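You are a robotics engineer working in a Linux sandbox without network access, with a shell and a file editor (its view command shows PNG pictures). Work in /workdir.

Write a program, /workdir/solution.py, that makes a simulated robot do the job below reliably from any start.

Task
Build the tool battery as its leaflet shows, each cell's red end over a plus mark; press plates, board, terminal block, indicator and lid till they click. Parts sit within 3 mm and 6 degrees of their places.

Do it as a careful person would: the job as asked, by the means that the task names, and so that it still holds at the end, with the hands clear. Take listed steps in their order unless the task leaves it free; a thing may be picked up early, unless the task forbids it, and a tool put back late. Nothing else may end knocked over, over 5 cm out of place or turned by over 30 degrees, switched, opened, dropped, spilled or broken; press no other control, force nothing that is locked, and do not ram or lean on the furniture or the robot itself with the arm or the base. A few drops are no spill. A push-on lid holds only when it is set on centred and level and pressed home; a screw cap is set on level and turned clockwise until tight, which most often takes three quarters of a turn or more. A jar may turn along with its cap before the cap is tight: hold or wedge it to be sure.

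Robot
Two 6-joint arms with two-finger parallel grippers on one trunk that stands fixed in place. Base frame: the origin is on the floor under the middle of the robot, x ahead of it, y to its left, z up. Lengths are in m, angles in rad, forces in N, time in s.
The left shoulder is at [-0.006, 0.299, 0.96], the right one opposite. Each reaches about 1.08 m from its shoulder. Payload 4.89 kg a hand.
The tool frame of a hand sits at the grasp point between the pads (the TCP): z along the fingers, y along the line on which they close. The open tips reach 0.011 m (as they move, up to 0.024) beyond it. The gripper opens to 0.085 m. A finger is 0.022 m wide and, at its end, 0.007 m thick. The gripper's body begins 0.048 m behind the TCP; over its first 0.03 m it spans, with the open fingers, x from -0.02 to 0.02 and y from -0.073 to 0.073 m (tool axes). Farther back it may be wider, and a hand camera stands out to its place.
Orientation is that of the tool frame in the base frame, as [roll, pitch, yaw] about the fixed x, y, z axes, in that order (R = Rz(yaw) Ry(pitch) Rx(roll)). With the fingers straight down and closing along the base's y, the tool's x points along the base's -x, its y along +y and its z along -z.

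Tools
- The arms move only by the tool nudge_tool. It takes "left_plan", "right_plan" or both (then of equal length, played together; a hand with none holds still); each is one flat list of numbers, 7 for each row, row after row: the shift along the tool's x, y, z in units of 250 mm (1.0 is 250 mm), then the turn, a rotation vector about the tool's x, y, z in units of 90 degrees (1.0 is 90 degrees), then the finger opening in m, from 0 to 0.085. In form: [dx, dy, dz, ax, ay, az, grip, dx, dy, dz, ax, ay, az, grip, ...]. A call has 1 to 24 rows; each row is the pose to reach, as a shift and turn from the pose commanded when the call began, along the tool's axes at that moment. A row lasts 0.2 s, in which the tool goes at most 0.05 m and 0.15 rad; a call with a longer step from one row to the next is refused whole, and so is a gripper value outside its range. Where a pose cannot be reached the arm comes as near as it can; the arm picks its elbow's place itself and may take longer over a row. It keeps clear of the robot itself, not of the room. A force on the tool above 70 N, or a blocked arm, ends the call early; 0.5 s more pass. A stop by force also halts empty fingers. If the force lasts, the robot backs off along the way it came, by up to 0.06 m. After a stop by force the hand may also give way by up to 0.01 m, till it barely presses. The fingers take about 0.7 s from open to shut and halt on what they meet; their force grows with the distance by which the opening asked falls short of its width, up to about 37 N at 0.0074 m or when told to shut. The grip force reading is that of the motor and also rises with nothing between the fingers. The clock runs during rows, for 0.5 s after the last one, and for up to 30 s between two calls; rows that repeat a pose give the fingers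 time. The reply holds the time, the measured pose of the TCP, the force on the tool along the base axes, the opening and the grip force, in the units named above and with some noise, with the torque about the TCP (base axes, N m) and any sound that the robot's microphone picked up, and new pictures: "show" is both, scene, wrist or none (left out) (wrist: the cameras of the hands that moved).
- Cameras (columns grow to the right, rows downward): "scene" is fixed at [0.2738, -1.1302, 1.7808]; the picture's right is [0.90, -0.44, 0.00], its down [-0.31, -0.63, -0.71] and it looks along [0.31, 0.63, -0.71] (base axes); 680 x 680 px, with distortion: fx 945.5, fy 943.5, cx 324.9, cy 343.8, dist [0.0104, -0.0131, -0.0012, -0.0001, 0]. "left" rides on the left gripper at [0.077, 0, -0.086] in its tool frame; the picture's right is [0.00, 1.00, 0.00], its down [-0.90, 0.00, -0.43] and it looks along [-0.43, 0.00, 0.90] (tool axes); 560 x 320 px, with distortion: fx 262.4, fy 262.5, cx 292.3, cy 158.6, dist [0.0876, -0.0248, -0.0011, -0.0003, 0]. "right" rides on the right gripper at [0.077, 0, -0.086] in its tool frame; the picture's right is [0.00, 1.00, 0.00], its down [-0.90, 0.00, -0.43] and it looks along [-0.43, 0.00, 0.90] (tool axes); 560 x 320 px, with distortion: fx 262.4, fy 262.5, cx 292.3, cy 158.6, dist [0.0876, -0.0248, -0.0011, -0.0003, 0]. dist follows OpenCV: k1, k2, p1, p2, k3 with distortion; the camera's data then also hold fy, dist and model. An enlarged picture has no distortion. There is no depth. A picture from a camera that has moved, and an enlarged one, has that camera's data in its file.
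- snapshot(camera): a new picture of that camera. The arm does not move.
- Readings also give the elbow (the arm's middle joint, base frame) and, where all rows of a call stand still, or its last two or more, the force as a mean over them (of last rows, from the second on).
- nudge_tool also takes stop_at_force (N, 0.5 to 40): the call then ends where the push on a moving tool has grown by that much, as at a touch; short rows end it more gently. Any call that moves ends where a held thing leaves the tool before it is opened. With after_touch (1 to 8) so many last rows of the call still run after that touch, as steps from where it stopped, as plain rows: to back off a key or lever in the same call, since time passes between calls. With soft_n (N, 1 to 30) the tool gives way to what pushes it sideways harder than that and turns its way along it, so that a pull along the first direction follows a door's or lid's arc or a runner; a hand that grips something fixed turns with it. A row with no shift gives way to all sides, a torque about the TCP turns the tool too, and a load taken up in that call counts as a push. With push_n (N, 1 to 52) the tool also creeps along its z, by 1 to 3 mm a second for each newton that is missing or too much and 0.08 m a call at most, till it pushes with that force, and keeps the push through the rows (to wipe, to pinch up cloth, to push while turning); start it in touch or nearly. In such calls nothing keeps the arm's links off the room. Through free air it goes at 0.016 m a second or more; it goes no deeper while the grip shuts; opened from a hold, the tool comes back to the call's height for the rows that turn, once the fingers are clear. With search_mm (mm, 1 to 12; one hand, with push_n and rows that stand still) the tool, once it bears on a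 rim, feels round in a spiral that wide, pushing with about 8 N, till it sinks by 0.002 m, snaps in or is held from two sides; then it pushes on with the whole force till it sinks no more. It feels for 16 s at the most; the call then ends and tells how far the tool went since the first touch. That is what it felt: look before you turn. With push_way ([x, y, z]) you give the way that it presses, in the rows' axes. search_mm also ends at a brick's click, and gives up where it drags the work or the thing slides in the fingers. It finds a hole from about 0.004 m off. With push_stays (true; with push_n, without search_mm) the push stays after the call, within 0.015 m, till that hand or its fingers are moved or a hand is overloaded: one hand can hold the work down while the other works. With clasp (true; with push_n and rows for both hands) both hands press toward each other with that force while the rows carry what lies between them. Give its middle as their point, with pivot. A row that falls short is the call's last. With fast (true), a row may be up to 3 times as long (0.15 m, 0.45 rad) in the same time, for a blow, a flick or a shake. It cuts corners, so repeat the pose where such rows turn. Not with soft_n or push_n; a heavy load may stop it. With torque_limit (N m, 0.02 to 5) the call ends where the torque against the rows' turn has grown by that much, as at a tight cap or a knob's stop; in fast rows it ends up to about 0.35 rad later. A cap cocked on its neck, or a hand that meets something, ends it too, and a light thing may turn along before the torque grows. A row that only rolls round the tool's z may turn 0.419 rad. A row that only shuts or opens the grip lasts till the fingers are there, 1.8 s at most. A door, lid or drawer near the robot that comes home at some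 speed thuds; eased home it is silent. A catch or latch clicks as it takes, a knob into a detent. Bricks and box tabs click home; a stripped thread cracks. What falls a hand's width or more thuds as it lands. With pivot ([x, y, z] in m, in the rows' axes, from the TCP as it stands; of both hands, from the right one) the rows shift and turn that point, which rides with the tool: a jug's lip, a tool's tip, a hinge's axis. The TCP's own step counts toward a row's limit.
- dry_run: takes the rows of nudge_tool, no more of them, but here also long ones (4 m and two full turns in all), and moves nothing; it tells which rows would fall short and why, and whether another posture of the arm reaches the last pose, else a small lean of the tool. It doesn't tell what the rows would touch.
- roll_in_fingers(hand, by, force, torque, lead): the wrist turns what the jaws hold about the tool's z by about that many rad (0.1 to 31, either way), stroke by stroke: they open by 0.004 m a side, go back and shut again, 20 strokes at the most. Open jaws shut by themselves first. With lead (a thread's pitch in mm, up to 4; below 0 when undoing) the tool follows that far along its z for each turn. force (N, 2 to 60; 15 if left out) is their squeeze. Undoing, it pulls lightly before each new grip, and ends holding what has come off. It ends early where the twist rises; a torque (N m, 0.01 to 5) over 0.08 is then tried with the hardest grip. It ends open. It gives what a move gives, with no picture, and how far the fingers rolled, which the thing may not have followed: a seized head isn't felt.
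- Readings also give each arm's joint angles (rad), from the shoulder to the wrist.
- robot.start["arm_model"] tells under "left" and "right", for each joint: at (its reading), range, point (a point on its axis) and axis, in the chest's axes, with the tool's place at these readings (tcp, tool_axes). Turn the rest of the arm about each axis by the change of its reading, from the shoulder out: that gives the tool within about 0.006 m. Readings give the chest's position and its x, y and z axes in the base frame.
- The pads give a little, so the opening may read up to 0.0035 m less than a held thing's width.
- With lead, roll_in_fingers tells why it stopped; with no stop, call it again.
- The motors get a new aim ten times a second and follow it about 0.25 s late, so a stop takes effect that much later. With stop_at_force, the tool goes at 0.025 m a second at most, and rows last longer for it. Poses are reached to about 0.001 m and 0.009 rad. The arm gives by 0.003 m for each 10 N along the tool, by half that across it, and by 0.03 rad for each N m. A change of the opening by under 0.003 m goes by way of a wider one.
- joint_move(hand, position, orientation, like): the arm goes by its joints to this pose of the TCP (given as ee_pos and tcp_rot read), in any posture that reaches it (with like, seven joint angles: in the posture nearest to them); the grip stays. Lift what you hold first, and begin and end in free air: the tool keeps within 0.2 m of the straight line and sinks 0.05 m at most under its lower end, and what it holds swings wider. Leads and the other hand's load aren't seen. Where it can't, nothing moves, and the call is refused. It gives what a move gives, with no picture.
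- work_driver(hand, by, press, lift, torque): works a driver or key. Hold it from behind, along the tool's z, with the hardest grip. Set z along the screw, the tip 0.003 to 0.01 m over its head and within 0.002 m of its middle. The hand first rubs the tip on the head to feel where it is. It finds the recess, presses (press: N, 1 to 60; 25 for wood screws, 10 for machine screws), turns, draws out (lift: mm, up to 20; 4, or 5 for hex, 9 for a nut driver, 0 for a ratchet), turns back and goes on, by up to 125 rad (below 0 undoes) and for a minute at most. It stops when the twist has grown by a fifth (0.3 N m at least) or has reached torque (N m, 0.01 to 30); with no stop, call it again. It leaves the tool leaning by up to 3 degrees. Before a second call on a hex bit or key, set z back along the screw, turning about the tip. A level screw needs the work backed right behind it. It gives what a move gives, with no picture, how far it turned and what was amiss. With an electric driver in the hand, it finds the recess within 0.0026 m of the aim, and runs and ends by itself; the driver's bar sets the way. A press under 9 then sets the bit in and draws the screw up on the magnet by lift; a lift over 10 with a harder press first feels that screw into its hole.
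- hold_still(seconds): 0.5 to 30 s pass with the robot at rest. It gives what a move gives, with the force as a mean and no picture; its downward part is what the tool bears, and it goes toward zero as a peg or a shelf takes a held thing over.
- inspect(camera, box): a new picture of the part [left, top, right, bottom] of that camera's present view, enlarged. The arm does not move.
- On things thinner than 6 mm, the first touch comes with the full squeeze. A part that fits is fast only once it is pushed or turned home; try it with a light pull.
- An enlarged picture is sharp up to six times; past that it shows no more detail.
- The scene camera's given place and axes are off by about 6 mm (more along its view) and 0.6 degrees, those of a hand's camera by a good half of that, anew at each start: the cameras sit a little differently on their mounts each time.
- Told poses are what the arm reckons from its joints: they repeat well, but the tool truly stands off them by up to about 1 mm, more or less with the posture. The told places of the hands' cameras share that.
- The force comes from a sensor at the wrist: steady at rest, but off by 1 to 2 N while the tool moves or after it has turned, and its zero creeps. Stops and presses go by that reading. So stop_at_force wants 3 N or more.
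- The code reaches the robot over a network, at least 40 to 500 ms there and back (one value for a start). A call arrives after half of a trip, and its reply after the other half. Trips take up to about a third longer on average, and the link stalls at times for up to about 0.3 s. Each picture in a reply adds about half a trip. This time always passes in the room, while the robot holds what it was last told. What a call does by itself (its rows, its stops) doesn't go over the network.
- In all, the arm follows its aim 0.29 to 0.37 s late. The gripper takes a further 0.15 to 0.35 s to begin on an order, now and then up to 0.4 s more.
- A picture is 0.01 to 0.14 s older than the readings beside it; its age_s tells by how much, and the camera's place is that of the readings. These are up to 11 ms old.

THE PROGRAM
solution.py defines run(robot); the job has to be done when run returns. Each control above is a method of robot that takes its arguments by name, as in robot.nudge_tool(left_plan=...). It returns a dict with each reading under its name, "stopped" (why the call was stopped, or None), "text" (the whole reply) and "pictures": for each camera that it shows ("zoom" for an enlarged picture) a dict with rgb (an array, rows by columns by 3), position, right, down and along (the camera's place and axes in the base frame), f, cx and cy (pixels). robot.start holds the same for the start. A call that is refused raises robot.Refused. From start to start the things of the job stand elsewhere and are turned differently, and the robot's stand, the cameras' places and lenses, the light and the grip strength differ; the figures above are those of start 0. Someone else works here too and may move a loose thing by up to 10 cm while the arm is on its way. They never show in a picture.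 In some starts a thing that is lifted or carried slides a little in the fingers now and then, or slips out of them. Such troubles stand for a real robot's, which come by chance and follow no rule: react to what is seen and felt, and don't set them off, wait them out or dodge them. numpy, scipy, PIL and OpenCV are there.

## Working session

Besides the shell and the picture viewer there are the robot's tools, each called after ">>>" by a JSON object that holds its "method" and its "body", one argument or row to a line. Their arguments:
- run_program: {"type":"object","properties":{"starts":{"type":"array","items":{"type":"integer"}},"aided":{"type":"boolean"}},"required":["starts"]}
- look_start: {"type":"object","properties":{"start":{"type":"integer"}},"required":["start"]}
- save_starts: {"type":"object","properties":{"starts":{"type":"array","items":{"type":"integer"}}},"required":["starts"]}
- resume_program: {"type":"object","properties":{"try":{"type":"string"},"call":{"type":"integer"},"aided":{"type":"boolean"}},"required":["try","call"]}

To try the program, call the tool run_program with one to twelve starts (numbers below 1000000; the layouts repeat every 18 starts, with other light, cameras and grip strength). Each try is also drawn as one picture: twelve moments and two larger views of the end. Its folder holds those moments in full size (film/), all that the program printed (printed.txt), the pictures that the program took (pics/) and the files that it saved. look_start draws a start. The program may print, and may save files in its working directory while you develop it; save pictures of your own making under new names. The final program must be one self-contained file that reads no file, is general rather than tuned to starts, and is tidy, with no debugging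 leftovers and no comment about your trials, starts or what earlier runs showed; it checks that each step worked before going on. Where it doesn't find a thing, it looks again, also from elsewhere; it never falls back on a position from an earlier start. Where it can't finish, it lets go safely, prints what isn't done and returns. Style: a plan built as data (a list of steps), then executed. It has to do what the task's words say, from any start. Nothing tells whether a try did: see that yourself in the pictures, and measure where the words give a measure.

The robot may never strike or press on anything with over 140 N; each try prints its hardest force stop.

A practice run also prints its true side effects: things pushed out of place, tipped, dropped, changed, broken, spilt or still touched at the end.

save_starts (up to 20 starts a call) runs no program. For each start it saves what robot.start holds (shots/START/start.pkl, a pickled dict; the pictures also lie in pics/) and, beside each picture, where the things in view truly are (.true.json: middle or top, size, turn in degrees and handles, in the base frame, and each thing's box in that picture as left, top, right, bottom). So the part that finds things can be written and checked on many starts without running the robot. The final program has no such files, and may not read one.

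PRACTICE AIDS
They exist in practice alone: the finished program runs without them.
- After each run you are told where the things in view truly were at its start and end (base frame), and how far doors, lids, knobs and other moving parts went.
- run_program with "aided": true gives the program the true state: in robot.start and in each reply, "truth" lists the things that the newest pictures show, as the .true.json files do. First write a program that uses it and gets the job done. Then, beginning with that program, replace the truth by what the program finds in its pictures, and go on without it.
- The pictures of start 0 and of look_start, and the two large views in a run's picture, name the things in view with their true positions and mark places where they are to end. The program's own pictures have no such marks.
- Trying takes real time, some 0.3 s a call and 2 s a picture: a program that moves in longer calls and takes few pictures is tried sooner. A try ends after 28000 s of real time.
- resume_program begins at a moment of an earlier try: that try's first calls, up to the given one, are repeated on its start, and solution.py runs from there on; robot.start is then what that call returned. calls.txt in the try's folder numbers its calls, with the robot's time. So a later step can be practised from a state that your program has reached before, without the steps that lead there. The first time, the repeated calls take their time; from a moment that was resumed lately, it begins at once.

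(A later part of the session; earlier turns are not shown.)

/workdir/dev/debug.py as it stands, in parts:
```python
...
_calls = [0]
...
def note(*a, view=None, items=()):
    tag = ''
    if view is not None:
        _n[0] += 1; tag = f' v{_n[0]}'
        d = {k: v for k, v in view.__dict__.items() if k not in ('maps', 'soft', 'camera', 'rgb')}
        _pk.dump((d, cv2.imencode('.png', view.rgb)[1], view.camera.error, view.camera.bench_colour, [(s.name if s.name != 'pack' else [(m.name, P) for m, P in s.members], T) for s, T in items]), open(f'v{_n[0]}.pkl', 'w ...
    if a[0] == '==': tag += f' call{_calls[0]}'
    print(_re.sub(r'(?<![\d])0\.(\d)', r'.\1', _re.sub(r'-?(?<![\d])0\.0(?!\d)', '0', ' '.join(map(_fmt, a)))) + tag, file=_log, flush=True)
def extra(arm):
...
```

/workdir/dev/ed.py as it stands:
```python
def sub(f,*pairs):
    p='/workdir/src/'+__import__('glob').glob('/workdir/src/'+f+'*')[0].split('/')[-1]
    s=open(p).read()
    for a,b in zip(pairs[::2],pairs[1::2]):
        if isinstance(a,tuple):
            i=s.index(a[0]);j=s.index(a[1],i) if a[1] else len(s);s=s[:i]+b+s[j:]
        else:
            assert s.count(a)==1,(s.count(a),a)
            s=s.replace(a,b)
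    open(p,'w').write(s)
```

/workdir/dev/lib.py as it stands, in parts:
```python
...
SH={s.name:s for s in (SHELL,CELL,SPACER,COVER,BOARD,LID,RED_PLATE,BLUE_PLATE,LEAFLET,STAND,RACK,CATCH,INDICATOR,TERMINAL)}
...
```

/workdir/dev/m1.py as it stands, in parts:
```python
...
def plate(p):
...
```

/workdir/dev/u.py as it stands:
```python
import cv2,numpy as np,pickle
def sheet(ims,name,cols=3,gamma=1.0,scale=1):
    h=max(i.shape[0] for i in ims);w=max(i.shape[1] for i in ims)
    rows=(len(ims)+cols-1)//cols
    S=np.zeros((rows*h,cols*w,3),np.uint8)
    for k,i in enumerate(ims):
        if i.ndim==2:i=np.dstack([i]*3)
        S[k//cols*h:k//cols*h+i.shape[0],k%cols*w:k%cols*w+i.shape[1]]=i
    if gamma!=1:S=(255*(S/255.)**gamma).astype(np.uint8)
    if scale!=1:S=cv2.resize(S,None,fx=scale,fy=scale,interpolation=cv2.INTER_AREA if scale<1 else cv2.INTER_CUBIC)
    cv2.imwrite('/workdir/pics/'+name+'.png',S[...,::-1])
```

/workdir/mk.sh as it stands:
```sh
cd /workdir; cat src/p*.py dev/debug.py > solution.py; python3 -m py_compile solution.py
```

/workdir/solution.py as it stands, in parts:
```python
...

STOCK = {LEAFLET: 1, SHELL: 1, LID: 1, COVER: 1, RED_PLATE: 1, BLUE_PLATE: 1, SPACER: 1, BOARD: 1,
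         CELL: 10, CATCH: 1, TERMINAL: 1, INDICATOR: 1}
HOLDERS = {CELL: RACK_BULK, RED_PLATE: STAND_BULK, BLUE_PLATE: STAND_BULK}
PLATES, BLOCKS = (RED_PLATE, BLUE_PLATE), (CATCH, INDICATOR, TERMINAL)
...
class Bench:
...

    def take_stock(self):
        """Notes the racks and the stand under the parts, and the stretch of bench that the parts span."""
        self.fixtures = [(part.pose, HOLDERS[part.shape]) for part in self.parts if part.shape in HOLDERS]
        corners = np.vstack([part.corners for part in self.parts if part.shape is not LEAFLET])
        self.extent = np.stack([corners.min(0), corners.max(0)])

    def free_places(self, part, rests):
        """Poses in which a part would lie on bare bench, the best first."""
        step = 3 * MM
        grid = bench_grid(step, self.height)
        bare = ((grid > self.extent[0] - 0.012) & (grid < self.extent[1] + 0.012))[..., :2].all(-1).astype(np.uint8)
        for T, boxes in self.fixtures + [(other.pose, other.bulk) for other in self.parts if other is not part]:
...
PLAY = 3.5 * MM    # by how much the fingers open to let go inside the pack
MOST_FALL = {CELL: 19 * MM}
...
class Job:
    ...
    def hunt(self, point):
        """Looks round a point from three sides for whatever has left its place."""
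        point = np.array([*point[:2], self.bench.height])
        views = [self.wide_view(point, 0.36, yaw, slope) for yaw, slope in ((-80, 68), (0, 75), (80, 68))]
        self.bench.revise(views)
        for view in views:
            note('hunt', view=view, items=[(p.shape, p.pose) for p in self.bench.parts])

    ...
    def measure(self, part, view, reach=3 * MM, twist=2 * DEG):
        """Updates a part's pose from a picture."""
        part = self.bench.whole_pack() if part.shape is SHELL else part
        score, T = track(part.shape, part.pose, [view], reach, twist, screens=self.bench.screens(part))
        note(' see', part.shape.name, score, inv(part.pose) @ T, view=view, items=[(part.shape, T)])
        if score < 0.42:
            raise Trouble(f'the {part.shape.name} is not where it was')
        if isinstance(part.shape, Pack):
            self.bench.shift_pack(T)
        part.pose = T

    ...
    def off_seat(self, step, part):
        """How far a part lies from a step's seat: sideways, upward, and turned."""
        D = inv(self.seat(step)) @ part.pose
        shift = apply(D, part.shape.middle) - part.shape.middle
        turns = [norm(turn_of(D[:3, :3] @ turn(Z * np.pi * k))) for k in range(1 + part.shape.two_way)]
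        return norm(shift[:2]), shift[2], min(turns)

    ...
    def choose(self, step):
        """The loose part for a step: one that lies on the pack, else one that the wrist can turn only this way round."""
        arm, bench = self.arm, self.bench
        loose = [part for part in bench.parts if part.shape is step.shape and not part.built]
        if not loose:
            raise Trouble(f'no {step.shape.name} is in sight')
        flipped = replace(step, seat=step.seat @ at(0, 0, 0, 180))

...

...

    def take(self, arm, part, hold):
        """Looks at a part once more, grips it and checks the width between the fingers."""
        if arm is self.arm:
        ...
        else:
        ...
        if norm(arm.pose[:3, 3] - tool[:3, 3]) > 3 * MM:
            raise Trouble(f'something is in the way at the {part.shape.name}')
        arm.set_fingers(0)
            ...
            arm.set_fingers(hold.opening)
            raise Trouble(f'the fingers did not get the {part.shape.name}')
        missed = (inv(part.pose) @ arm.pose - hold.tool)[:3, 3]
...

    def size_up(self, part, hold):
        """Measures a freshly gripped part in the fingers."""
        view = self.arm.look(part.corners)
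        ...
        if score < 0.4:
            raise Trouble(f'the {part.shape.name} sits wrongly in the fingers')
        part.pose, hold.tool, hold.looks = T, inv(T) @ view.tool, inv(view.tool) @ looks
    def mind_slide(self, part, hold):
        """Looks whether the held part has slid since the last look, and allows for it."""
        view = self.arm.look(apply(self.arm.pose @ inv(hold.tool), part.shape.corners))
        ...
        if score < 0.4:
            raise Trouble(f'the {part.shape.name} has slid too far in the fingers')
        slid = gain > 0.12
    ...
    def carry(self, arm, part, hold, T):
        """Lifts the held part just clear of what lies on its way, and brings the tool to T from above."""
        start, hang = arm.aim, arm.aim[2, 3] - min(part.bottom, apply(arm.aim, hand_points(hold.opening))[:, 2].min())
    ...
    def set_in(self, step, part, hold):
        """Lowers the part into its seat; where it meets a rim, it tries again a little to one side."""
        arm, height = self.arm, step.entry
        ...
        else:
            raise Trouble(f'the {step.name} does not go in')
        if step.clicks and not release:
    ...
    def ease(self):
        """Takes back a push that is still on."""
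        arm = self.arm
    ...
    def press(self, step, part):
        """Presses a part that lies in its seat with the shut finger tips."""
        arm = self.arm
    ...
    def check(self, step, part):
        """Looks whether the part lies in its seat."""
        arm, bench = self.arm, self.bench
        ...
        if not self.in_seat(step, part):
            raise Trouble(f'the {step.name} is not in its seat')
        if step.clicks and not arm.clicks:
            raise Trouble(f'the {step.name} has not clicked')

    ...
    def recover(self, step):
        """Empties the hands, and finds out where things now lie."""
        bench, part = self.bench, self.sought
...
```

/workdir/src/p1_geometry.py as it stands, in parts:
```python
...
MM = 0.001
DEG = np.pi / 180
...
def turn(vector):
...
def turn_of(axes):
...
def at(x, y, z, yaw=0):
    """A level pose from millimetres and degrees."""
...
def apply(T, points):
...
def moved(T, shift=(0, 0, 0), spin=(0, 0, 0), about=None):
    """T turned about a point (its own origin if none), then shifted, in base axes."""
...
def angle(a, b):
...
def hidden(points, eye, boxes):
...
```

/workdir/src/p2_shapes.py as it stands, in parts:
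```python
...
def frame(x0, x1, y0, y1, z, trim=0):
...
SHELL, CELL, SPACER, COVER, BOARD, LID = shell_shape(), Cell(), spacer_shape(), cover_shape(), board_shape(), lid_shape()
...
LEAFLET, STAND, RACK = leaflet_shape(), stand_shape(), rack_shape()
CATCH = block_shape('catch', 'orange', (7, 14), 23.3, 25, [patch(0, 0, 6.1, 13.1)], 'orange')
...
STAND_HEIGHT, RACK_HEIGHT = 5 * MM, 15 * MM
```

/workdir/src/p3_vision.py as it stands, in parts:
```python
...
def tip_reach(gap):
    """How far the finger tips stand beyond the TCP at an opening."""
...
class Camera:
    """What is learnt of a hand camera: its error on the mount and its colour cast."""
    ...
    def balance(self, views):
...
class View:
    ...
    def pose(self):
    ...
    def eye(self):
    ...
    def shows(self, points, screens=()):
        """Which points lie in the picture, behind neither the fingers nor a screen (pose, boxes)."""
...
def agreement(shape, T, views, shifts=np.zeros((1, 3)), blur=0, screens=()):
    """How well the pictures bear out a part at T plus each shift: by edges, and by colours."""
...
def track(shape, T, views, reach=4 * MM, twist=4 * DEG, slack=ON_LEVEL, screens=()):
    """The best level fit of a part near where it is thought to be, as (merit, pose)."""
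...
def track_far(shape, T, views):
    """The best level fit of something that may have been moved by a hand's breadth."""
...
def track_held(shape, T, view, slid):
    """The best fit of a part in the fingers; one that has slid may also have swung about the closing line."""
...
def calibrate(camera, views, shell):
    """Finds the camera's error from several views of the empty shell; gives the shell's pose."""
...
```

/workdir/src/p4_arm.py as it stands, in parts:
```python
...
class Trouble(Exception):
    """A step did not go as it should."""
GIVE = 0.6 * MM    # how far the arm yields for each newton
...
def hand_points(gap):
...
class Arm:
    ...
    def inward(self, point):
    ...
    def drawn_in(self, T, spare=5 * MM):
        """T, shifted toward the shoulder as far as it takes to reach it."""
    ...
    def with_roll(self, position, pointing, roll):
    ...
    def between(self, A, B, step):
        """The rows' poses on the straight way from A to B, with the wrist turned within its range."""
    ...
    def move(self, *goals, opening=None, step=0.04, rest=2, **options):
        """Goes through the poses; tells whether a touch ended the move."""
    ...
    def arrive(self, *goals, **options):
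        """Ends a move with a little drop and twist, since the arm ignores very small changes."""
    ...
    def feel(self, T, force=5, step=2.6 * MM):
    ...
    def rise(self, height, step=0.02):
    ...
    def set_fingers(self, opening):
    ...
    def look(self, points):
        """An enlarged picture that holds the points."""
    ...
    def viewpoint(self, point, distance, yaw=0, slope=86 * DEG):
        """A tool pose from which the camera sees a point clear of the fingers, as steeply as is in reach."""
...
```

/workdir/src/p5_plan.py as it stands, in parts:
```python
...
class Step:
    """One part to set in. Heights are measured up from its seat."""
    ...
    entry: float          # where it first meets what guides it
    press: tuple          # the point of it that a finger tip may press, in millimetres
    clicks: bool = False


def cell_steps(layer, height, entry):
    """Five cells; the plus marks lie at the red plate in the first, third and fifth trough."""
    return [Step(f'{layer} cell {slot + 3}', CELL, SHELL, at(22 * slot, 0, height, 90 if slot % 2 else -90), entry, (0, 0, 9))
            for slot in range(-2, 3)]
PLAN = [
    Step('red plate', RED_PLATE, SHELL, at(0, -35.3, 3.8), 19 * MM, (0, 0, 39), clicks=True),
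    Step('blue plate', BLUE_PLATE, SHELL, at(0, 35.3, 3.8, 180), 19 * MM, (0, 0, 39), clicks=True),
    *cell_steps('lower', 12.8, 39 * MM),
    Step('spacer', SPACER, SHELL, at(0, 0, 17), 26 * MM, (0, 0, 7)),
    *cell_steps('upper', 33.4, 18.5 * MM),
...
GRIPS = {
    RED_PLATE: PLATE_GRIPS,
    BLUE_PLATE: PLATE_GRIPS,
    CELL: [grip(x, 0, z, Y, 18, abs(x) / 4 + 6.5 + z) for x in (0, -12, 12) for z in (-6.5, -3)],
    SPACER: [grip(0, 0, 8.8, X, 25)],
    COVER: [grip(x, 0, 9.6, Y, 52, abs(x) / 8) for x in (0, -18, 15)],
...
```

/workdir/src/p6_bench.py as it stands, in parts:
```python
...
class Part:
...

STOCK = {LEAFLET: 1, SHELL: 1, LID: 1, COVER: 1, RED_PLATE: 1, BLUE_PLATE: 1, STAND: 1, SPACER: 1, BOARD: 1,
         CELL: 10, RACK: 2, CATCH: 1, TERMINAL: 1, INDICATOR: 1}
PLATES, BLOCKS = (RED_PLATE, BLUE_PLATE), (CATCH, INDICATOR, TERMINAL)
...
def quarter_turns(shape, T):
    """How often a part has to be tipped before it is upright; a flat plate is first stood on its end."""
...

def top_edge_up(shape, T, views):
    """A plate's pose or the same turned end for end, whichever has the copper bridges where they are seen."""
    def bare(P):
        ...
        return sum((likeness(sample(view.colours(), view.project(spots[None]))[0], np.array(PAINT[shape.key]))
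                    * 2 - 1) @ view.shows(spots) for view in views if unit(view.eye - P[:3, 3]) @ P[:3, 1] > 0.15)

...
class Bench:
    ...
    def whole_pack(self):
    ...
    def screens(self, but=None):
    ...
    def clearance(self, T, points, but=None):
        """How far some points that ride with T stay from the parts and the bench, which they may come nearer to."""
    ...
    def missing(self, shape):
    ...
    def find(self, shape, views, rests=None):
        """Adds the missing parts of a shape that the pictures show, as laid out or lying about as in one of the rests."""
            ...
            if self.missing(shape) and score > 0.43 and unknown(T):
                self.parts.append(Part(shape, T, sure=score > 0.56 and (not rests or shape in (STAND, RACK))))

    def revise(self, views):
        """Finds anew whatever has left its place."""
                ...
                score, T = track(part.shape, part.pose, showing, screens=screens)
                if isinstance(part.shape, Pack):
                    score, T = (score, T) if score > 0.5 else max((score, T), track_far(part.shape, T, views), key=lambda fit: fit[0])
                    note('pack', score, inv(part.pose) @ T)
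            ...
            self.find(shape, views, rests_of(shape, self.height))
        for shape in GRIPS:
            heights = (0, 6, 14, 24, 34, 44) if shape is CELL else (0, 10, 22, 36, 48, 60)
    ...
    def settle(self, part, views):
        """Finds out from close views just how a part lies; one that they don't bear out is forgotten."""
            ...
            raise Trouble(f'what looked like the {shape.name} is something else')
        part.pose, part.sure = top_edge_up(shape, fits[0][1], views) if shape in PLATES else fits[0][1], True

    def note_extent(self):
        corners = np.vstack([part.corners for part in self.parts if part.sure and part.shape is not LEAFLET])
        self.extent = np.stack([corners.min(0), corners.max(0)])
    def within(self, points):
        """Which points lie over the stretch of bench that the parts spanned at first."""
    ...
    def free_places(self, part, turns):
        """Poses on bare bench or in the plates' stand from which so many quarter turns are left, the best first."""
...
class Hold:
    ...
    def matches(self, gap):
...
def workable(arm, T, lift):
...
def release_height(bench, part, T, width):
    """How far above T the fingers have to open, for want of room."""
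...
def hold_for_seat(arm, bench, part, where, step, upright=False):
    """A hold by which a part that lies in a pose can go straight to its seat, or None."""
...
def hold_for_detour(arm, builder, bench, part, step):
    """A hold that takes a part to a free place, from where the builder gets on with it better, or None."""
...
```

```bash
cd /workdir/dev; python3 - <<'E'
from ed import sub
sub('p6',"""BLUE_PLATE: 1, STAND: 1, SPACER: 1, BOARD: 1,
         CELL: 10, RACK: 2, CATCH""","""BLUE_PLATE: 1, SPACER: 1, BOARD: 1,
         CELL: 10, CATCH""",
"def top_edge_up(shape, T, views):","def top_edge_up(shape, T, views, screens):","@ view.shows(spots) for","@ view.shows(spots, screens) for",
"top_edge_up(shape, fits[0][1], views)","top_edge_up(shape, fits[0][1], views, screens)",
"sure=score > 0.56 and (not rests or shape in (STAND, RACK))","sure=score > 0.56 and not rests and shape not in PLATES",
("                if isinstance(part.shape, Pack):\n                    score, T =","        for shape in GRIPS"),'''                lasting = part.shape not in STOCK
                if lasting and score < 0.45:
                    score, T = track_far(part.shape, T, views)
                    note('far', part.shape.name, score, inv(part.pose) @ T)
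                if score > (0.45 if lasting else 0.38):
                    self.shift(part, T)
                    part.sure &= lasting or score > 0.5
                elif not lasting:
                    note('gone', part.shape.name, score)
                    self.parts.remove(part)
''',
'''    def note_extent(self):
''','''    def take_stock(self):
        """Notes the racks under the cells, the stand under the plates, and the stretch of bench that all this spans."""
        plates, cells = ([part for part in self.parts if part.shape in shapes] for shapes in (PLATES, [CELL]))
        if plates:
            middle = np.mean([apply(plate.pose, Y * 0.02 * (len(plates) < 2) - Z * STAND_HEIGHT) for plate in plates], 0)
            self.parts.append(Part(STAND, pose(middle, plates[0].pose[:3, :3])))
        while len(cells) > 2:
            inner = min(cells, key=lambda cell: sum(min(norm(cell.middle - other.middle), 0.1) for other in cells))
            self.parts.append(Part(RACK, moved(inner.pose, -Z * RACK_HEIGHT)))
            cells = [cell for cell in cells if norm(cell.middle - inner.middle) > 0.12]
''')
sub('p5',('''    press: tuple''','''

def cell_steps'''),'''    press: tuple          # the point of it that a finger tip may press, in millimetres
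    clicks: bool = False
''')
E
cat > ../src/p7_job.py <<'E'
# ---------------------------------------------------------------- the job

SURVEY = [(0.68, -0.58), (0.68, -0.28), (0.68, 0.02), (0.93, 0.02), (0.93, -0.28), (0.93, -0.58)]
# For calibration: the wrist's roll, and where the shell lies in the tool frame.
CALIBRATION = [(-135, 0, 0.075), (-135, 0, 0.2), (-45, 0.07, 0.12), (-45, -0.07, 0.12),
               (45, 0, 0.075), (45, 0, 0.2), (135, 0.06, 0.12), (135, 0, 0.075)]
NUDGES = 1.2 * np.array([(0, 0), (1, 0), (-1, 0), (0, 1), (0, -1), (1, 1), (-1, -1), (1, -1), (-1, 1), (2.2, 0), (-2.2, 0)])
SLOT_NUDGES = 0.55 * np.array([(0, y) for y in (0, 1, -1, 2, -2, 3, -3, 4, -4, 5, -5)])
MOST_TRIES = 14


class Job:
    def __init__(self, robot):
        self.arm, self.helper, self.bench = Arm(robot, 'right'), Arm(robot, 'left'), Bench()
        self.troubles = Trouble, robot.Refused
        self.sought = self.in_hand = self.pressed = None
        self.sweeps = 0

    # ------------------------------------------------------------ getting about

    def route(self, arm, T, height, points):
        """Poses that lead to above T, at a height or more, and keep some points of the tool off the leaflet."""
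        def pulled(pull):
            ends = [arm.drawn_in(moved(P, Z * max(0, height - P[2, 3]))) for P in (arm.aim, T)]
            return [ends[0], *(moved(P, pull * arm.inward(P[:3, 3])) for P in ends if pull), ends[1]]

        def room(pull):
            poses = [P for A, B in zip(pulled(pull), pulled(pull)[1:]) for P in arm.between(A, B, 0.03)]
            return min(0.01, *(self.bench.clearance(P, points, self.sought) for P in poses))

        return pulled(0 if room(0) == 0.01 else max((0, 0.04, 0.08, 0.12), key=room))

    def travel(self, arm, T, opening=None):
        arm.move(*self.route(arm, T, self.bench.skyline + 0.06, hand_points(0.085)[::3]), T, opening=opening)

    def park(self, arm):
        T = arm.with_roll(arm.base + [0.39, 0, 0.14], -Z, 0)
        if norm(T[:3, 3] - arm.aim[:3, 3]) > 0.01:
            self.travel(arm, T)

    # ------------------------------------------------------------ looking

    def face(self, point, distance, yaw=0, slope=86):
        """Turns the camera on a point, from farther off where there is no room."""
        for more in np.arange(0, 0.2, 0.03):
            T = self.arm.viewpoint(point, distance + more, yaw * DEG, slope * DEG)
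            if self.bench.clearance(T, hand_points(0.085)) > 0.02:
                break
        self.travel(self.arm, T, 0.085)

    def wide_view(self, x, y, distance, yaw, slope):
        self.face(np.array([x, y, self.bench.height]), distance, yaw, slope)
        return self.arm.look(apply(self.arm.pose @ Camera.MOUNT, np.array([[-0.64, -0.54, 1], [0.64, 0.17, 1]])))

    def sweep(self):
        """Pictures of the whole bench, each time from another side."""
        yaw, slope = ((0, 86), (50, 70), (-50, 70), (0, 62))[self.sweeps % 4]
        self.sweeps += 1
        return [self.wide_view(x, y, 0.42, yaw, slope) for x, y in SURVEY]

    def survey(self):
        """Finds the shell, calibrates the camera on it, and then finds the other parts."""
        arm = self.arm
        bench = self.bench = Bench()
        self.park(self.helper)
        views = self.sweep()
        arm.camera.balance(views)
        bench.find(LEAFLET, views)
        bench.find(SHELL, views)
        shell, close = bench.part(SHELL), []
        for roll, aside, below in CALIBRATION:
            axes = arm.with_roll(shell.middle, -Z, roll * DEG)[:3, :3]
            self.travel(arm, arm.drawn_in(pose(shell.middle - axes @ [0, aside, below], axes), 8 * MM))
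            close.append(arm.look(shell.corners))
        shell.pose = calibrate(arm.camera, close, shell.pose)
        merits = [agreement(SHELL, shell.pose, [view])[0][0] for view in close]
        note('calib', np.array(merits), arm.camera.error, shell.pose)
        if min(merits) < 0.45:
            arm.camera.error = np.eye(4)
            raise Trouble('the pictures of the shell do not agree')
        shell.sure, shell.built, bench.height = True, True, shell.pose[2, 3]
        for shape in STOCK:
            bench.find(shape, views)
        bench.take_stock()
        note('found', len(bench.parts), 'unsure', *[p.shape.name for p in bench.parts if not p.sure], 'missing', *[s.name for s in STOCK if bench.missing(s)])
        for view in views: note('survey', view=view, items=[(p.shape, p.pose) for p in bench.parts])

    def hunt(self, point):
        """Looks round a point from three sides for whatever has left its place."""
        views = [self.wide_view(*point[:2], 0.36, yaw, slope) for yaw, slope in ((-80, 68), (0, 75), (80, 68))]
        self.bench.revise(views)
        for view in views: note('hunt', view=view, items=[(p.shape, p.pose) for p in self.bench.parts])

    def examine(self, part):
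        views = []
        for yaw in (-125, 0, 125):
            self.face(part.middle, 0.17 + part.shape.radius, yaw, 60)
            views.append(self.arm.look(part.middle + (part.shape.radius + 0.01) * np.vstack([np.eye(3), -np.eye(3)])))
        try: self.bench.settle(part, views)
        finally:
            for view in views: note('exam', view=view, items=[(part.shape, part.pose)])

    def overlook(self, part, axes, opening):
        arm = self.arm
        self.travel(arm, arm.drawn_in(pose(part.middle - axes @ [0.012, 0, 0.115], axes), 8 * MM), opening)
        return arm.look(part.corners)

    def measure(self, part, view, reach=3 * MM, twist=2 * DEG):
        """Updates a part's pose from a picture."""
        score, T = track(part.shape, part.pose, [view], reach, twist, screens=self.bench.screens(part))
        note(' see', part.shape.name, score, inv(part.pose) @ T, view=view, items=[(part.shape, T)])
        if score < 0.42:
            raise Trouble(f'the {part.shape.name} is not where it was')
        self.bench.shift(part, T)

    # ------------------------------------------------------------ handling

    def seat(self, step):
        return self.bench.part(step.base).pose @ step.seat

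    def off_seat(self, step, part):
        """How far a part lies from a step's seat: sideways, upward, and turned."""
        D = inv(self.seat(step)) @ part.pose
        shift = apply(D, part.shape.middle) - part.shape.middle
        turns = [norm(turn_of(D[:3, :3] @ turn(Z * np.pi * k))) for k in range(1 + part.shape.two_way)]
        return norm(shift[:2]), shift[2], min(turns)

    def in_seat(self, step, part):
        """The cover has less leeway than the rest, since the lid has to go over it."""
        aside, up, turned = self.off_seat(step, part)
        most_aside, most_turned = (1.4, 1.5) if part.shape is COVER else (2.5, 5)
        return aside < most_aside * MM and abs(up) < 2.5 * MM and turned < most_turned * DEG

    def choose(self, step):
        """The loose part for a step: one that lies on the pack, else one that the wrist can turn only this way round."""
        arm, bench = self.arm, self.bench
        others = [other for other in PLAN if other.shape is step.shape and other is not step]
        loose = [part for part in bench.parts if part.shape is step.shape and not part.built
                 and not (part.sure and any(self.in_seat(other, part) for other in others))]
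        if not loose:
            raise Trouble(f'no {step.shape.name} is in sight')
        flipped = replace(step, seat=step.seat @ at(0, 0, 0, 180))

        def rank(part):
            distance = norm((part.middle - bench.part(SHELL).middle)[:2])
            return (distance > 0.07, part.sure, not hold_for_seat(arm, bench, part, part.pose, step),
                    bool(hold_for_seat(arm, bench, part, part.pose, flipped)), distance)

        return min(loose, key=rank) if loose[1:] else loose[0]

    def take(self, arm, part, hold):
        """Looks at a part once more, grips it and checks the width between the fingers."""
        axes = (part.pose @ hold.tool)[:3, :3]
        overhead = arm is self.arm and axes[2, 2] < -0.93
        if not overhead:
            self.face(part.middle, 0.17 + part.shape.radius)
        self.measure(part, self.overlook(part, axes, hold.opening) if overhead else self.arm.look(part.corners), 6 * MM, 6 * DEG)
        tool = part.pose @ hold.tool
        above = arm.drawn_in(moved(tool, Z * (part.top + 4 * MM - apply(tool, hand_points(hold.opening))[:, 2].min())), 2 * MM)
        if arm is not self.arm:
            self.park(self.arm)
        if not overhead:
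            self.travel(arm, arm.drawn_in(moved(above, Z * 0.02)), hold.opening)
        arm.arrive(above)
        arm.feel(tool, 5, 4 * MM)
        if norm(arm.pose[:3, 3] - tool[:3, 3]) > 3 * MM:
            raise Trouble(f'something is in the way at the {part.shape.name}')
        arm.set_fingers(0)
        note(' gap', arm.gap * 1e3, arm.force, inv(tool) @ arm.pose)
        if not hold.matches(arm.gap):
            arm.set_fingers(hold.opening)
            raise Trouble(f'the fingers did not get the {part.shape.name}')
        missed = (inv(part.pose) @ arm.pose - hold.tool)[:3, 3]
        hold.tool = moved(hold.tool, missed * (1 - abs(hold.tool[:3, 1])))
        self.in_hand = arm, hold, part.pose
        part.pose = arm.pose @ inv(hold.tool)

    def size_up(self, part, hold):
        """Measures a freshly gripped part in the fingers."""
        view = self.arm.look(part.corners)
        score, T = track(part.shape, part.pose, [view], 3 * MM, DEG, screens=self.bench.screens(part))
        score, T = track_held(part.shape, T, view, slid=False)
        looks = track_held(part.shape, T, view, slid=True)[1]
        note(' got', score, inv(part.pose) @ T, inv(T) @ looks, view=view, items=[(part.shape, T), (part.shape, looks)])
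        if score < 0.36:
            raise Trouble(f'the {part.shape.name} sits wrongly in the fingers')
        part.pose, hold.tool, hold.looks = T, inv(T) @ view.tool, inv(view.tool) @ looks

    def mind_slide(self, part, hold):
        """Looks whether the held part has slid since the last look, and allows for it."""
        view = self.arm.look(apply(self.arm.pose @ inv(hold.tool), part.shape.corners))
        before = view.tool @ hold.looks
        score, now = track_held(part.shape, before, view, slid=True)
        gain = (agreement(part.shape, now, [view])[0] - agreement(part.shape, before, [view])[0])[0]
        note(' hand' if gain < 0.12 else ' slid', score, 'gain', gain, inv(before) @ now, view=view, items=[(part.shape, before), (part.shape, now)])
        if score < 0.36:
            raise Trouble(f'the {part.shape.name} has slid too far in the fingers')
        slid = gain > 0.12
        if slid:
            hold.tool, hold.looks = hold.tool @ hold.looks @ inv(now) @ view.tool, inv(view.tool) @ now
        part.pose = view.tool @ inv(hold.tool)
        return slid

    def carry(self, arm, part, hold, T):
        """Lifts the held part just clear of what lies on its way, and brings the tool to T from above."""
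        points = np.vstack([hand_points(hold.opening)[::3], apply(inv(hold.tool), part.shape.corners)])
        poses = [arm.aim, *arm.between(arm.aim, T, 0.02)]
        hang = max(-(points @ P[2, :3]).min() for P in poses)
        tops = [other.top for other in self.bench.parts if other is not part and other.shape is not LEAFLET
                and min(norm(P[:2, 3] - other.middle[:2]) for P in poses) < other.shape.radius + part.shape.radius + 0.03]
        height = max(T[2, 3], max([self.bench.height + 0.02, part.bottom, *tops]) + 0.012 + hang)
        arm.move(arm.drawn_in(moved(arm.aim, Z * 12 * MM), MM), step=6 * MM, rest=0)
        arm.move(*self.route(arm, T, height, points), arm.drawn_in(T, 2 * MM), step=0.025)
        part.pose = arm.pose @ inv(hold.tool)

    def let_go(self, arm, part, hold, play):
        part.pose, self.in_hand = hold.goal, None
        arm.set_fingers(hold.width + play)
        arm.rise(0.03, 0.015)

    def set_down(self, arm, part, hold):
        tool = hold.goal @ hold.tool
        self.carry(arm, part, hold, moved(tool, Z * 0.028))
        arm.feel(moved(tool, -Z * 3 * MM), 3, 3 * MM)
        note(' down', inv(tool) @ arm.pose, arm.force)
        self.let_go(arm, part, hold, hold.opening - hold.width)

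    def line_up(self, step, part, hold):
        """Hovers over the seat, or beside it with a part that would hide it, and measures the seat anew."""
        arm, bench = self.arm, self.bench
        base = bench.part(step.base)
        whole = bench.whole_pack() if base.built else base
        seat = inv(base.pose) @ hold.goal
        clear = whole.top + 0.012 - Part(part.shape, hold.goal).bottom
        hover = moved(hold.goal @ hold.tool, Z * clear)
        if part.shape in (SPACER, COVER, LID):
            hover = moved(hover, hover[:3, 1] * 0.1 * np.sign(hover[:3, 1] @ arm.inward(hover[:3, 3])))
        self.carry(arm, part, hold, hover)
        self.mind_slide(part, hold)
        self.measure(whole, arm.look(whole.corners))
        hold.goal = base.pose @ seat
        arm.move(arm.drawn_in(moved(hold.goal @ hold.tool, Z * clear)), step=0.025, rest=0)

    def set_in(self, step, part, hold):
        """Lowers the part into its seat; where it meets a rim, it tries again a little to one side."""
        self.line_up(step, part, hold)
        arm, height = self.arm, step.entry
        for nudge in SLOT_NUDGES if step.base is STAND else NUDGES:
            goal = moved(hold.goal, self.bench.part(step.base).pose[:3, :2] @ nudge * MM)
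            for _ in range(3):
                release = min(release_height(self.bench, part, hold.goal @ hold.tool, hold.width), MOST_FALL.get(part.shape, 0))
                arm.arrive(moved(goal @ hold.tool, Z * (max(height, release) + 4 * MM)), step=0.015)
                if not self.mind_slide(part, hold):
                    break
            tool = goal @ hold.tool
            touched = arm.feel(moved(tool, Z * (release or -4 * MM)))
            height = arm.pose[2, 3] - tool[2, 3]
            note(' in', touched, release * 1e3, inv(hold.goal) @ arm.pose @ inv(hold.tool), arm.force, arm.clicks)
            if arm.clicks or height < release + 3 * MM:
                break
            arm.rise(4 * MM)
        else:
            raise Trouble(f'the {step.name} does not go in')
        if step.clicks:
            self.push_home(tool)
        self.ease()
        self.let_go(arm, part, hold, PLAY)

    def put_aside(self, arm, part, hold):
        """Sets the held part down at its hold's goal: on the bench, or a plate in its stand."""
        if part.shape in PLATES and abs(Part(part.shape, hold.goal).bottom - self.bench.height - STAND_HEIGHT) < 2 * MM \
                and quarter_turns(part.shape, hold.goal) < 2 and hold.looks is not None:
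            self.set_in(Step(part.shape.name, part.shape, STAND, None, 11 * MM, None), part, hold)
        else:
            self.set_down(arm, part, hold)

    def detour(self, step, part):
        """Moves a part that can't be set in as it lies to a better place, with whichever arm can."""
        for arm in (self.arm, self.helper):
            hold = hold_for_detour(arm, self.arm, self.bench, part, step)
            if hold:
                note(' bring', arm.side, part.pose, hold.tool, hold.goal)
                tipped = part.pose[2, 2] < 0.99
                self.take(arm, part, hold)
                if part.shape in PLATES and arm is self.arm:
                    self.size_up(part, hold)
                self.put_aside(arm, part, hold)
                part.sure = not tipped
                return self.park(self.helper)
        self.drag(part)

    def finger_tips(self, point, yaw):
        """The tool pose that puts the shut finger tips on a point, turned to a yaw or its opposite."""
        tools = [pose(point + Z * tip_reach(0), turn(Z * a) * [1, -1, -1]) for a in (yaw, yaw + np.pi)]
        return min(tools, key=lambda T: abs(self.arm.roll(T)))

    def drag(self, part):
        """Draws a part that leaves the fingers no room into the open, with their tips pressed on it."""
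        arm, bench = self.arm, self.bench
        skin = apply(part.pose, part.shape.skin)

        def freedom(shift):
            rooms = [bench.room(skin + k * shift + Z * 2 * MM, part) for k in (0.2, 0.5, 1)]
            return bench.within(skin + shift).all(), sum(rooms) + 0.1 * shift @ arm.inward(part.middle)

        shift = max((turn(Z * a * DEG) @ X * 0.03 for a in range(0, 360, 20)), key=freedom)
        tops = [point for point in skin if not hidden(apply(inv(part.pose), point[None] + Z * MM), Z @ part.pose[:3, :3], part.shape.solids)[0]]
        tools = (self.finger_tips(point, yaw * DEG) for point in sorted(tops, key=lambda point: norm((point - part.middle)[:2]))
                 for yaw in range(0, 180, 30))
        tool = next((T for T in tools if workable(arm, T, 0.02) and bench.clearance(T, hand_points(0), part) > 1.5 * MM), None)
        if tool is None:
            raise Trouble(f'neither hand can get at the {part.shape.name}')
        note(' drag', part.pose, tool, shift * 1e3)
        self.travel(arm, moved(tool, Z * 0.02), 0)
        arm.feel(moved(tool, -Z * 0.012), 4)
        arm.move(moved(arm.aim, -Z * 2.5 * MM), rest=1)
        arm.feel(moved(arm.aim, shift), 15)
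        arm.rise(0.02)
        part.pose, part.sure = moved(part.pose, shift * 0.6), False

    def push_home(self, tool):
        arm = self.arm
        for force in (12, 22, 34):
            if not arm.clicks:
                touched = arm.feel(moved(tool, -Z * (2 * MM + GIVE * force)), force)
                note(' push', force, touched, inv(tool) @ arm.pose, arm.force, arm.clicks)

    def ease(self):
        """Takes back a push that is still on."""
        arm = self.arm
        if arm.force[2] > 3:
            arm.rise(max(MM, arm.pose[2, 3] - arm.aim[2, 3] - MM))

    def press(self, step, part):
        """Presses a part that lies in its seat with the shut finger tips."""
        arm, seat = self.arm, self.seat(step)
        tool = self.finger_tips(apply(seat, np.array(step.press) * MM), np.arctan2(seat[1, 1], seat[0, 1]))
        self.travel(arm, moved(tool, Z * (part.top - tool[2, 3] + 0.032)), 0)
        arm.feel(moved(tool, -Z * 5 * MM), 6)
        note(' press', inv(tool) @ arm.pose, arm.force, arm.clicks)
        if step.clicks and arm.pose[2, 3] - tool[2, 3] < 5 * MM:
            self.push_home(tool)
        self.ease()
        arm.rise(0.02)
        part.pose = seat

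    def check(self, step, part):
        """Looks whether the part lies in its seat."""
        arm, pack = self.arm, self.bench.whole_pack()
        crown = Part(SHELL, moved(pack.pose, Z * (part.top - self.bench.part(SHELL).top)))
        view = self.overlook(crown, arm.with_roll(pack.middle, -Z, arm.roll(arm.aim))[:3, :3], 0.085)
        if part.shape not in (COVER, LID):
            self.measure(pack, view)
        self.measure(part, view)
        note(' off', *np.array(self.off_seat(step, part)) / [MM, MM, DEG])
        if not self.in_seat(step, part):
            raise Trouble(f'the {step.name} is not in its seat')
        if step.clicks and not arm.clicks:
            raise Trouble(f'the {step.name} has not clicked')

    # ------------------------------------------------------------ carrying out the plan

    def attempt(self, step):
        """Takes a step's part one stage on; tells whether the step is then done."""
        arm = self.arm
        part = self.sought = self.choose(step)
        if not part.sure:
            self.examine(part)
            part = self.sought = self.choose(step)
        aside, up, turned = self.off_seat(step, part)
        if self.in_seat(step, part) and (arm.clicks or not step.clicks):
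            part.pose = self.seat(step)
        elif aside < 3 * MM and turned < 15 * DEG and not self.pressed:
            self.pressed = True
            self.press(step, part)
        else:
            self.pressed = False
            hold = hold_for_seat(arm, self.bench, part, part.pose, step)
            if not hold:
                self.detour(step, part)
                return False
            note(' hold', hold.tool)
            self.take(arm, part, hold)
            self.size_up(part, hold)
            self.set_in(step, part, hold)
            if step.clicks and not arm.clicks:
                self.press(step, part)
        self.check(step, part)
        part.built = True
        return True

    def empty_hands(self):
        """Puts back what a hand holds; failing that, sets it down where it is."""
        in_hand, self.in_hand = self.in_hand, None
        if in_hand:
            arm, hold, hold.goal = in_hand
            note(' recover', arm.pose, arm.gap * 1e3, extra(arm))
            if hold.matches(arm.gap):
                with suppress(*self.troubles):
                    self.put_aside(arm, self.sought, hold)
        for arm in (self.helper, self.arm):
            if arm.opening == 0 and arm.gap > 1.5 * MM:
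                with suppress(*self.troubles):
                    arm.feel(moved(arm.aim, Z * (self.bench.height + 0.03 - arm.aim[2, 3])), 4, 5 * MM)
                arm.set_fingers(arm.gap + 6 * MM)

    def recover(self, step):
        """Empties the hands, and finds out where things now lie."""
        bench, part = self.bench, self.sought
        if self.in_hand and not self.in_hand[1].matches(self.in_hand[0].gap):
            part.pose, bench.phantoms = self.in_hand[0].pose @ inv(self.in_hand[1].tool), []
        self.empty_hands()
        self.park(self.helper)
        with suppress(Trouble):
            self.arm.rise(0.03)
        if part in bench.parts:
            bench.parts.remove(part)
        if part:
            self.hunt(part.middle)
        if not any(other.shape is step.shape and not other.built for other in bench.parts) or bench.missing(step.shape):
            bench.revise(self.sweep())

    def do(self, step):
        self.arm.clicks, self.pressed, troubled = 0, False, False
        for _ in range(MOST_TRIES):
            try:
                if troubled:
                    self.recover(step)
                self.sought, troubled = None, False
                if self.attempt(step):
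                    return True
            except self.troubles as trouble:
                print(f'{step.name}: {trouble}')
                note('TROUBLE', step.name, trouble, f'call{_calls[0]}')
                troubled = True
        return False

    def prepare(self):
        for _ in range(4):
            try:
                self.survey()
                return True
            except self.troubles as trouble:
                print(f'survey: {trouble}')
        return False

    def finish(self):
        with suppress(*self.troubles):
            self.empty_hands()
        for arm in (self.helper, self.arm):
            with suppress(*self.troubles):
                self.park(arm)


def run(robot):
    job, steps = Job(robot), list(PLAN)
    if job.prepare():
        while steps and (note('==', steps[0].name, job.arm.reply['time']) or job.do(steps[0])):
            steps.pop(0)
    job.finish()
    print('Not done: ' + ', '.join(step.name for step in steps) if steps else 'The battery is built.')
E
cat > t6.py <<'E'
from lib import *
import lib; lib.note=lambda *a,**k:None
class R: pass
def setup(s):
    r=R();r.start=pickle.load(open(f'/workdir/shots/{s%18}/start.pkl','rb'));arm=Arm(r,'right');left=Arm(r,'left')
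    b=Bench();b.parts=[Part(SH[n],T) for n,T in pickle.load(open(f'items{s}.pkl','rb'))];b.part(SHELL).built=True;b.take_stock()
    return arm,left,b
def solve(arm,left,b,part,step):
    out=''
    for k in range(6):
        t=time.time();h=hold_for_seat(arm,b,part,part.pose,step)
        if h: return out+'S%d/%d'%(angle((part.pose@h.tool)[:3,2],-Z)/DEG+.5,angle((h.goal@h.tool)[:3,2],-Z)/DEG+.5),h
        for a in (arm,left):
            h=hold_for_detour(a,arm,b,part,step)
            if h:break
        else: return out+'FAIL(%ds)'%(time.time()-t),None
        out+='%s%d(%ds)>'%(a.side[0],quarter_turns(part.shape,h.goal),time.time()-t);part.pose=h.goal
    return out+'LOOP',None
if __name__=='__main__':
  rng=np.random.default_rng(1)
  for s in map(int,sys.argv[1:]):
    arm,left,b=setup(s);line=f'{s}'
    for step in PLAN:
        part=next(p for p in b.parts if p.shape is step.shape and not p.built)
        if part.shape is not CELL:
            home=part.pose;o,h=solve(arm,left,b,part,step)
            if o!='S0/0':line+=f' {step.name[:5]}:{o}'
            if part.shape in PLATES+BLOCKS:
                line+=f' [{step.name[:3]}'
                for k in range(2):
                    part.pose=home;P=b.free_places(part,2 if part.shape in PLATES else 1)[:3000];part.pose=P[rng.integers(len(P))]
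                    line+=' '+solve(arm,left,b,part,step)[0]
                line+=']'
        part.pose=b.part(step.base).pose@step.seat;part.built=True
    print(line,flush=True)
E
cd ..; sh mk.sh; cd dev; export OMP_NUM_THREADS=1; timeout 500 python3 t6.py 27 18 20 31 34 & timeout 500 python3 t6.py 23 25 30 33; wait
```

```text
27 [red r1(0s)>S46/44 r1(0s)>S42/48] [blu r1(0s)>S42/48 r1(0s)>S42/48] space:r0(0s)>S0/0 [cat r0(1s)>S0/0 r0(0s)>S0/0] [ind r1(5s)>r0(1s)>S0/0 r0(1s)>S0/0] [ter r0(1s)>S0/0 r0(0s)>S0/0]
23 [red r1(0s)>S42/48 r1(0s)>S42/48] [blu r1(0s)>S42/48 r1(1s)>S42/48] space:r0(0s)>S0/0 [cat r0(1s)>S0/0 r1(4s)>r0(1s)>S0/0] [ind r0(1s)>S0/0 r1(3s)>r0(1s)>S0/0] [ter r0(1s)>S0/0 r0(1s)>S0/0]
18 [red r1(0s)>S42/48 r1(0s)>S42/48] [blu r1(0s)>S42/48 r1(0s)>S42/48] space:r0(0s)>S0/0 [cat r0(0s)>S0/0 r0(0s)>S0/0] [ind r0(1s)>S0/0 r0(1s)>S0/0] [ter r0(1s)>S0/0 r1(6s)>r0(1s)>S0/0]
25 [red r1(0s)>S42/48 r1(0s)>S42/48] [blu r1(1s)>S42/48 r1(0s)>S42/48] [cat r0(1s)>S0/0 r0(0s)>S0/0] [ind r0(0s)>S0/0 r0(1s)>S0/0] [ter r0(0s)>S0/0 r1(13s)>r0(1s)>S0/0] lid:r0(0s)>S0/0
20 [red r1(0s)>S42/48 r1(0s)>S42/48] blue :S4/4 [blu r1(0s)>S42/48 r1(0s)>S42/48] space:l0(0s)>S0/0 [cat r0(0s)>S0/0 r0(1s)>S0/0] [ind r1(3s)>r0(0s)>S0/0 r0(0s)>S0/0] [ter r1(4s)>r0(1s)>S0/0 r0(0s)>S0/0]
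30 [red r1(0s)>S42/48 r2(3s)>r1(1s)>r0(0s)>S0/0] [blu r1(0s)>S42/48 r1(0s)>S42/48] space:S28/28 [cat r0(0s)>S0/0 FAIL(1s)] [ind r0(2s)>S0/0 r1(17s)>r0(1s)>S0/0] [ter r0(0s)>S0/0 r1(4s)>r0(1s)>S0/0]
33 [red r1(0s)>r0(0s)>S0/0 r1(0s)>r0(0s)>S0/0] [blu r1(0s)>r0(0s)>S0/0 r1(0s)>S42/48] space:S24/24 [cat r0(0s)>S0/0 r0(0s)>S0/0] [ind r1(9s)>r0(1s)>S0/0 r0(1s)>S0/0] [ter r1(3s)>r0(1s)>S0/0 r0(0s)>S0/0]
31 [red FAIL(0s) r1(0s)>S42/48] [blu FAIL(0s) FAIL(0s)] space:r0(0s)>S0/0 catch:S16/16 [cat r1(42s)>r0(45s)>S4/4 r0(52s)>S4/4] indic:r0(1s)>S0/0 [ind r0(2s)>S0/0 r1(27s)>r0(1s)>S0/0] [ter r0(0s)>S0/0 r0(0s)>S0/0]
34 [red r2(1s)>r1(0s)>S42/48 r1(0s)>S42/48] [blu r1(0s)>S42/48 r2(2s)>r1(0s)>S42/48] space:r0(0s)>S0/0 [cat r1(2s)>r0(1s)>S0/0 r0(0s)>S0/0] [ind r0(1s)>S0/0 r0(0s)>S0/0] [ter r1(4s)>r0(1s)>S0/0 r0(1s)>S0/0]
```

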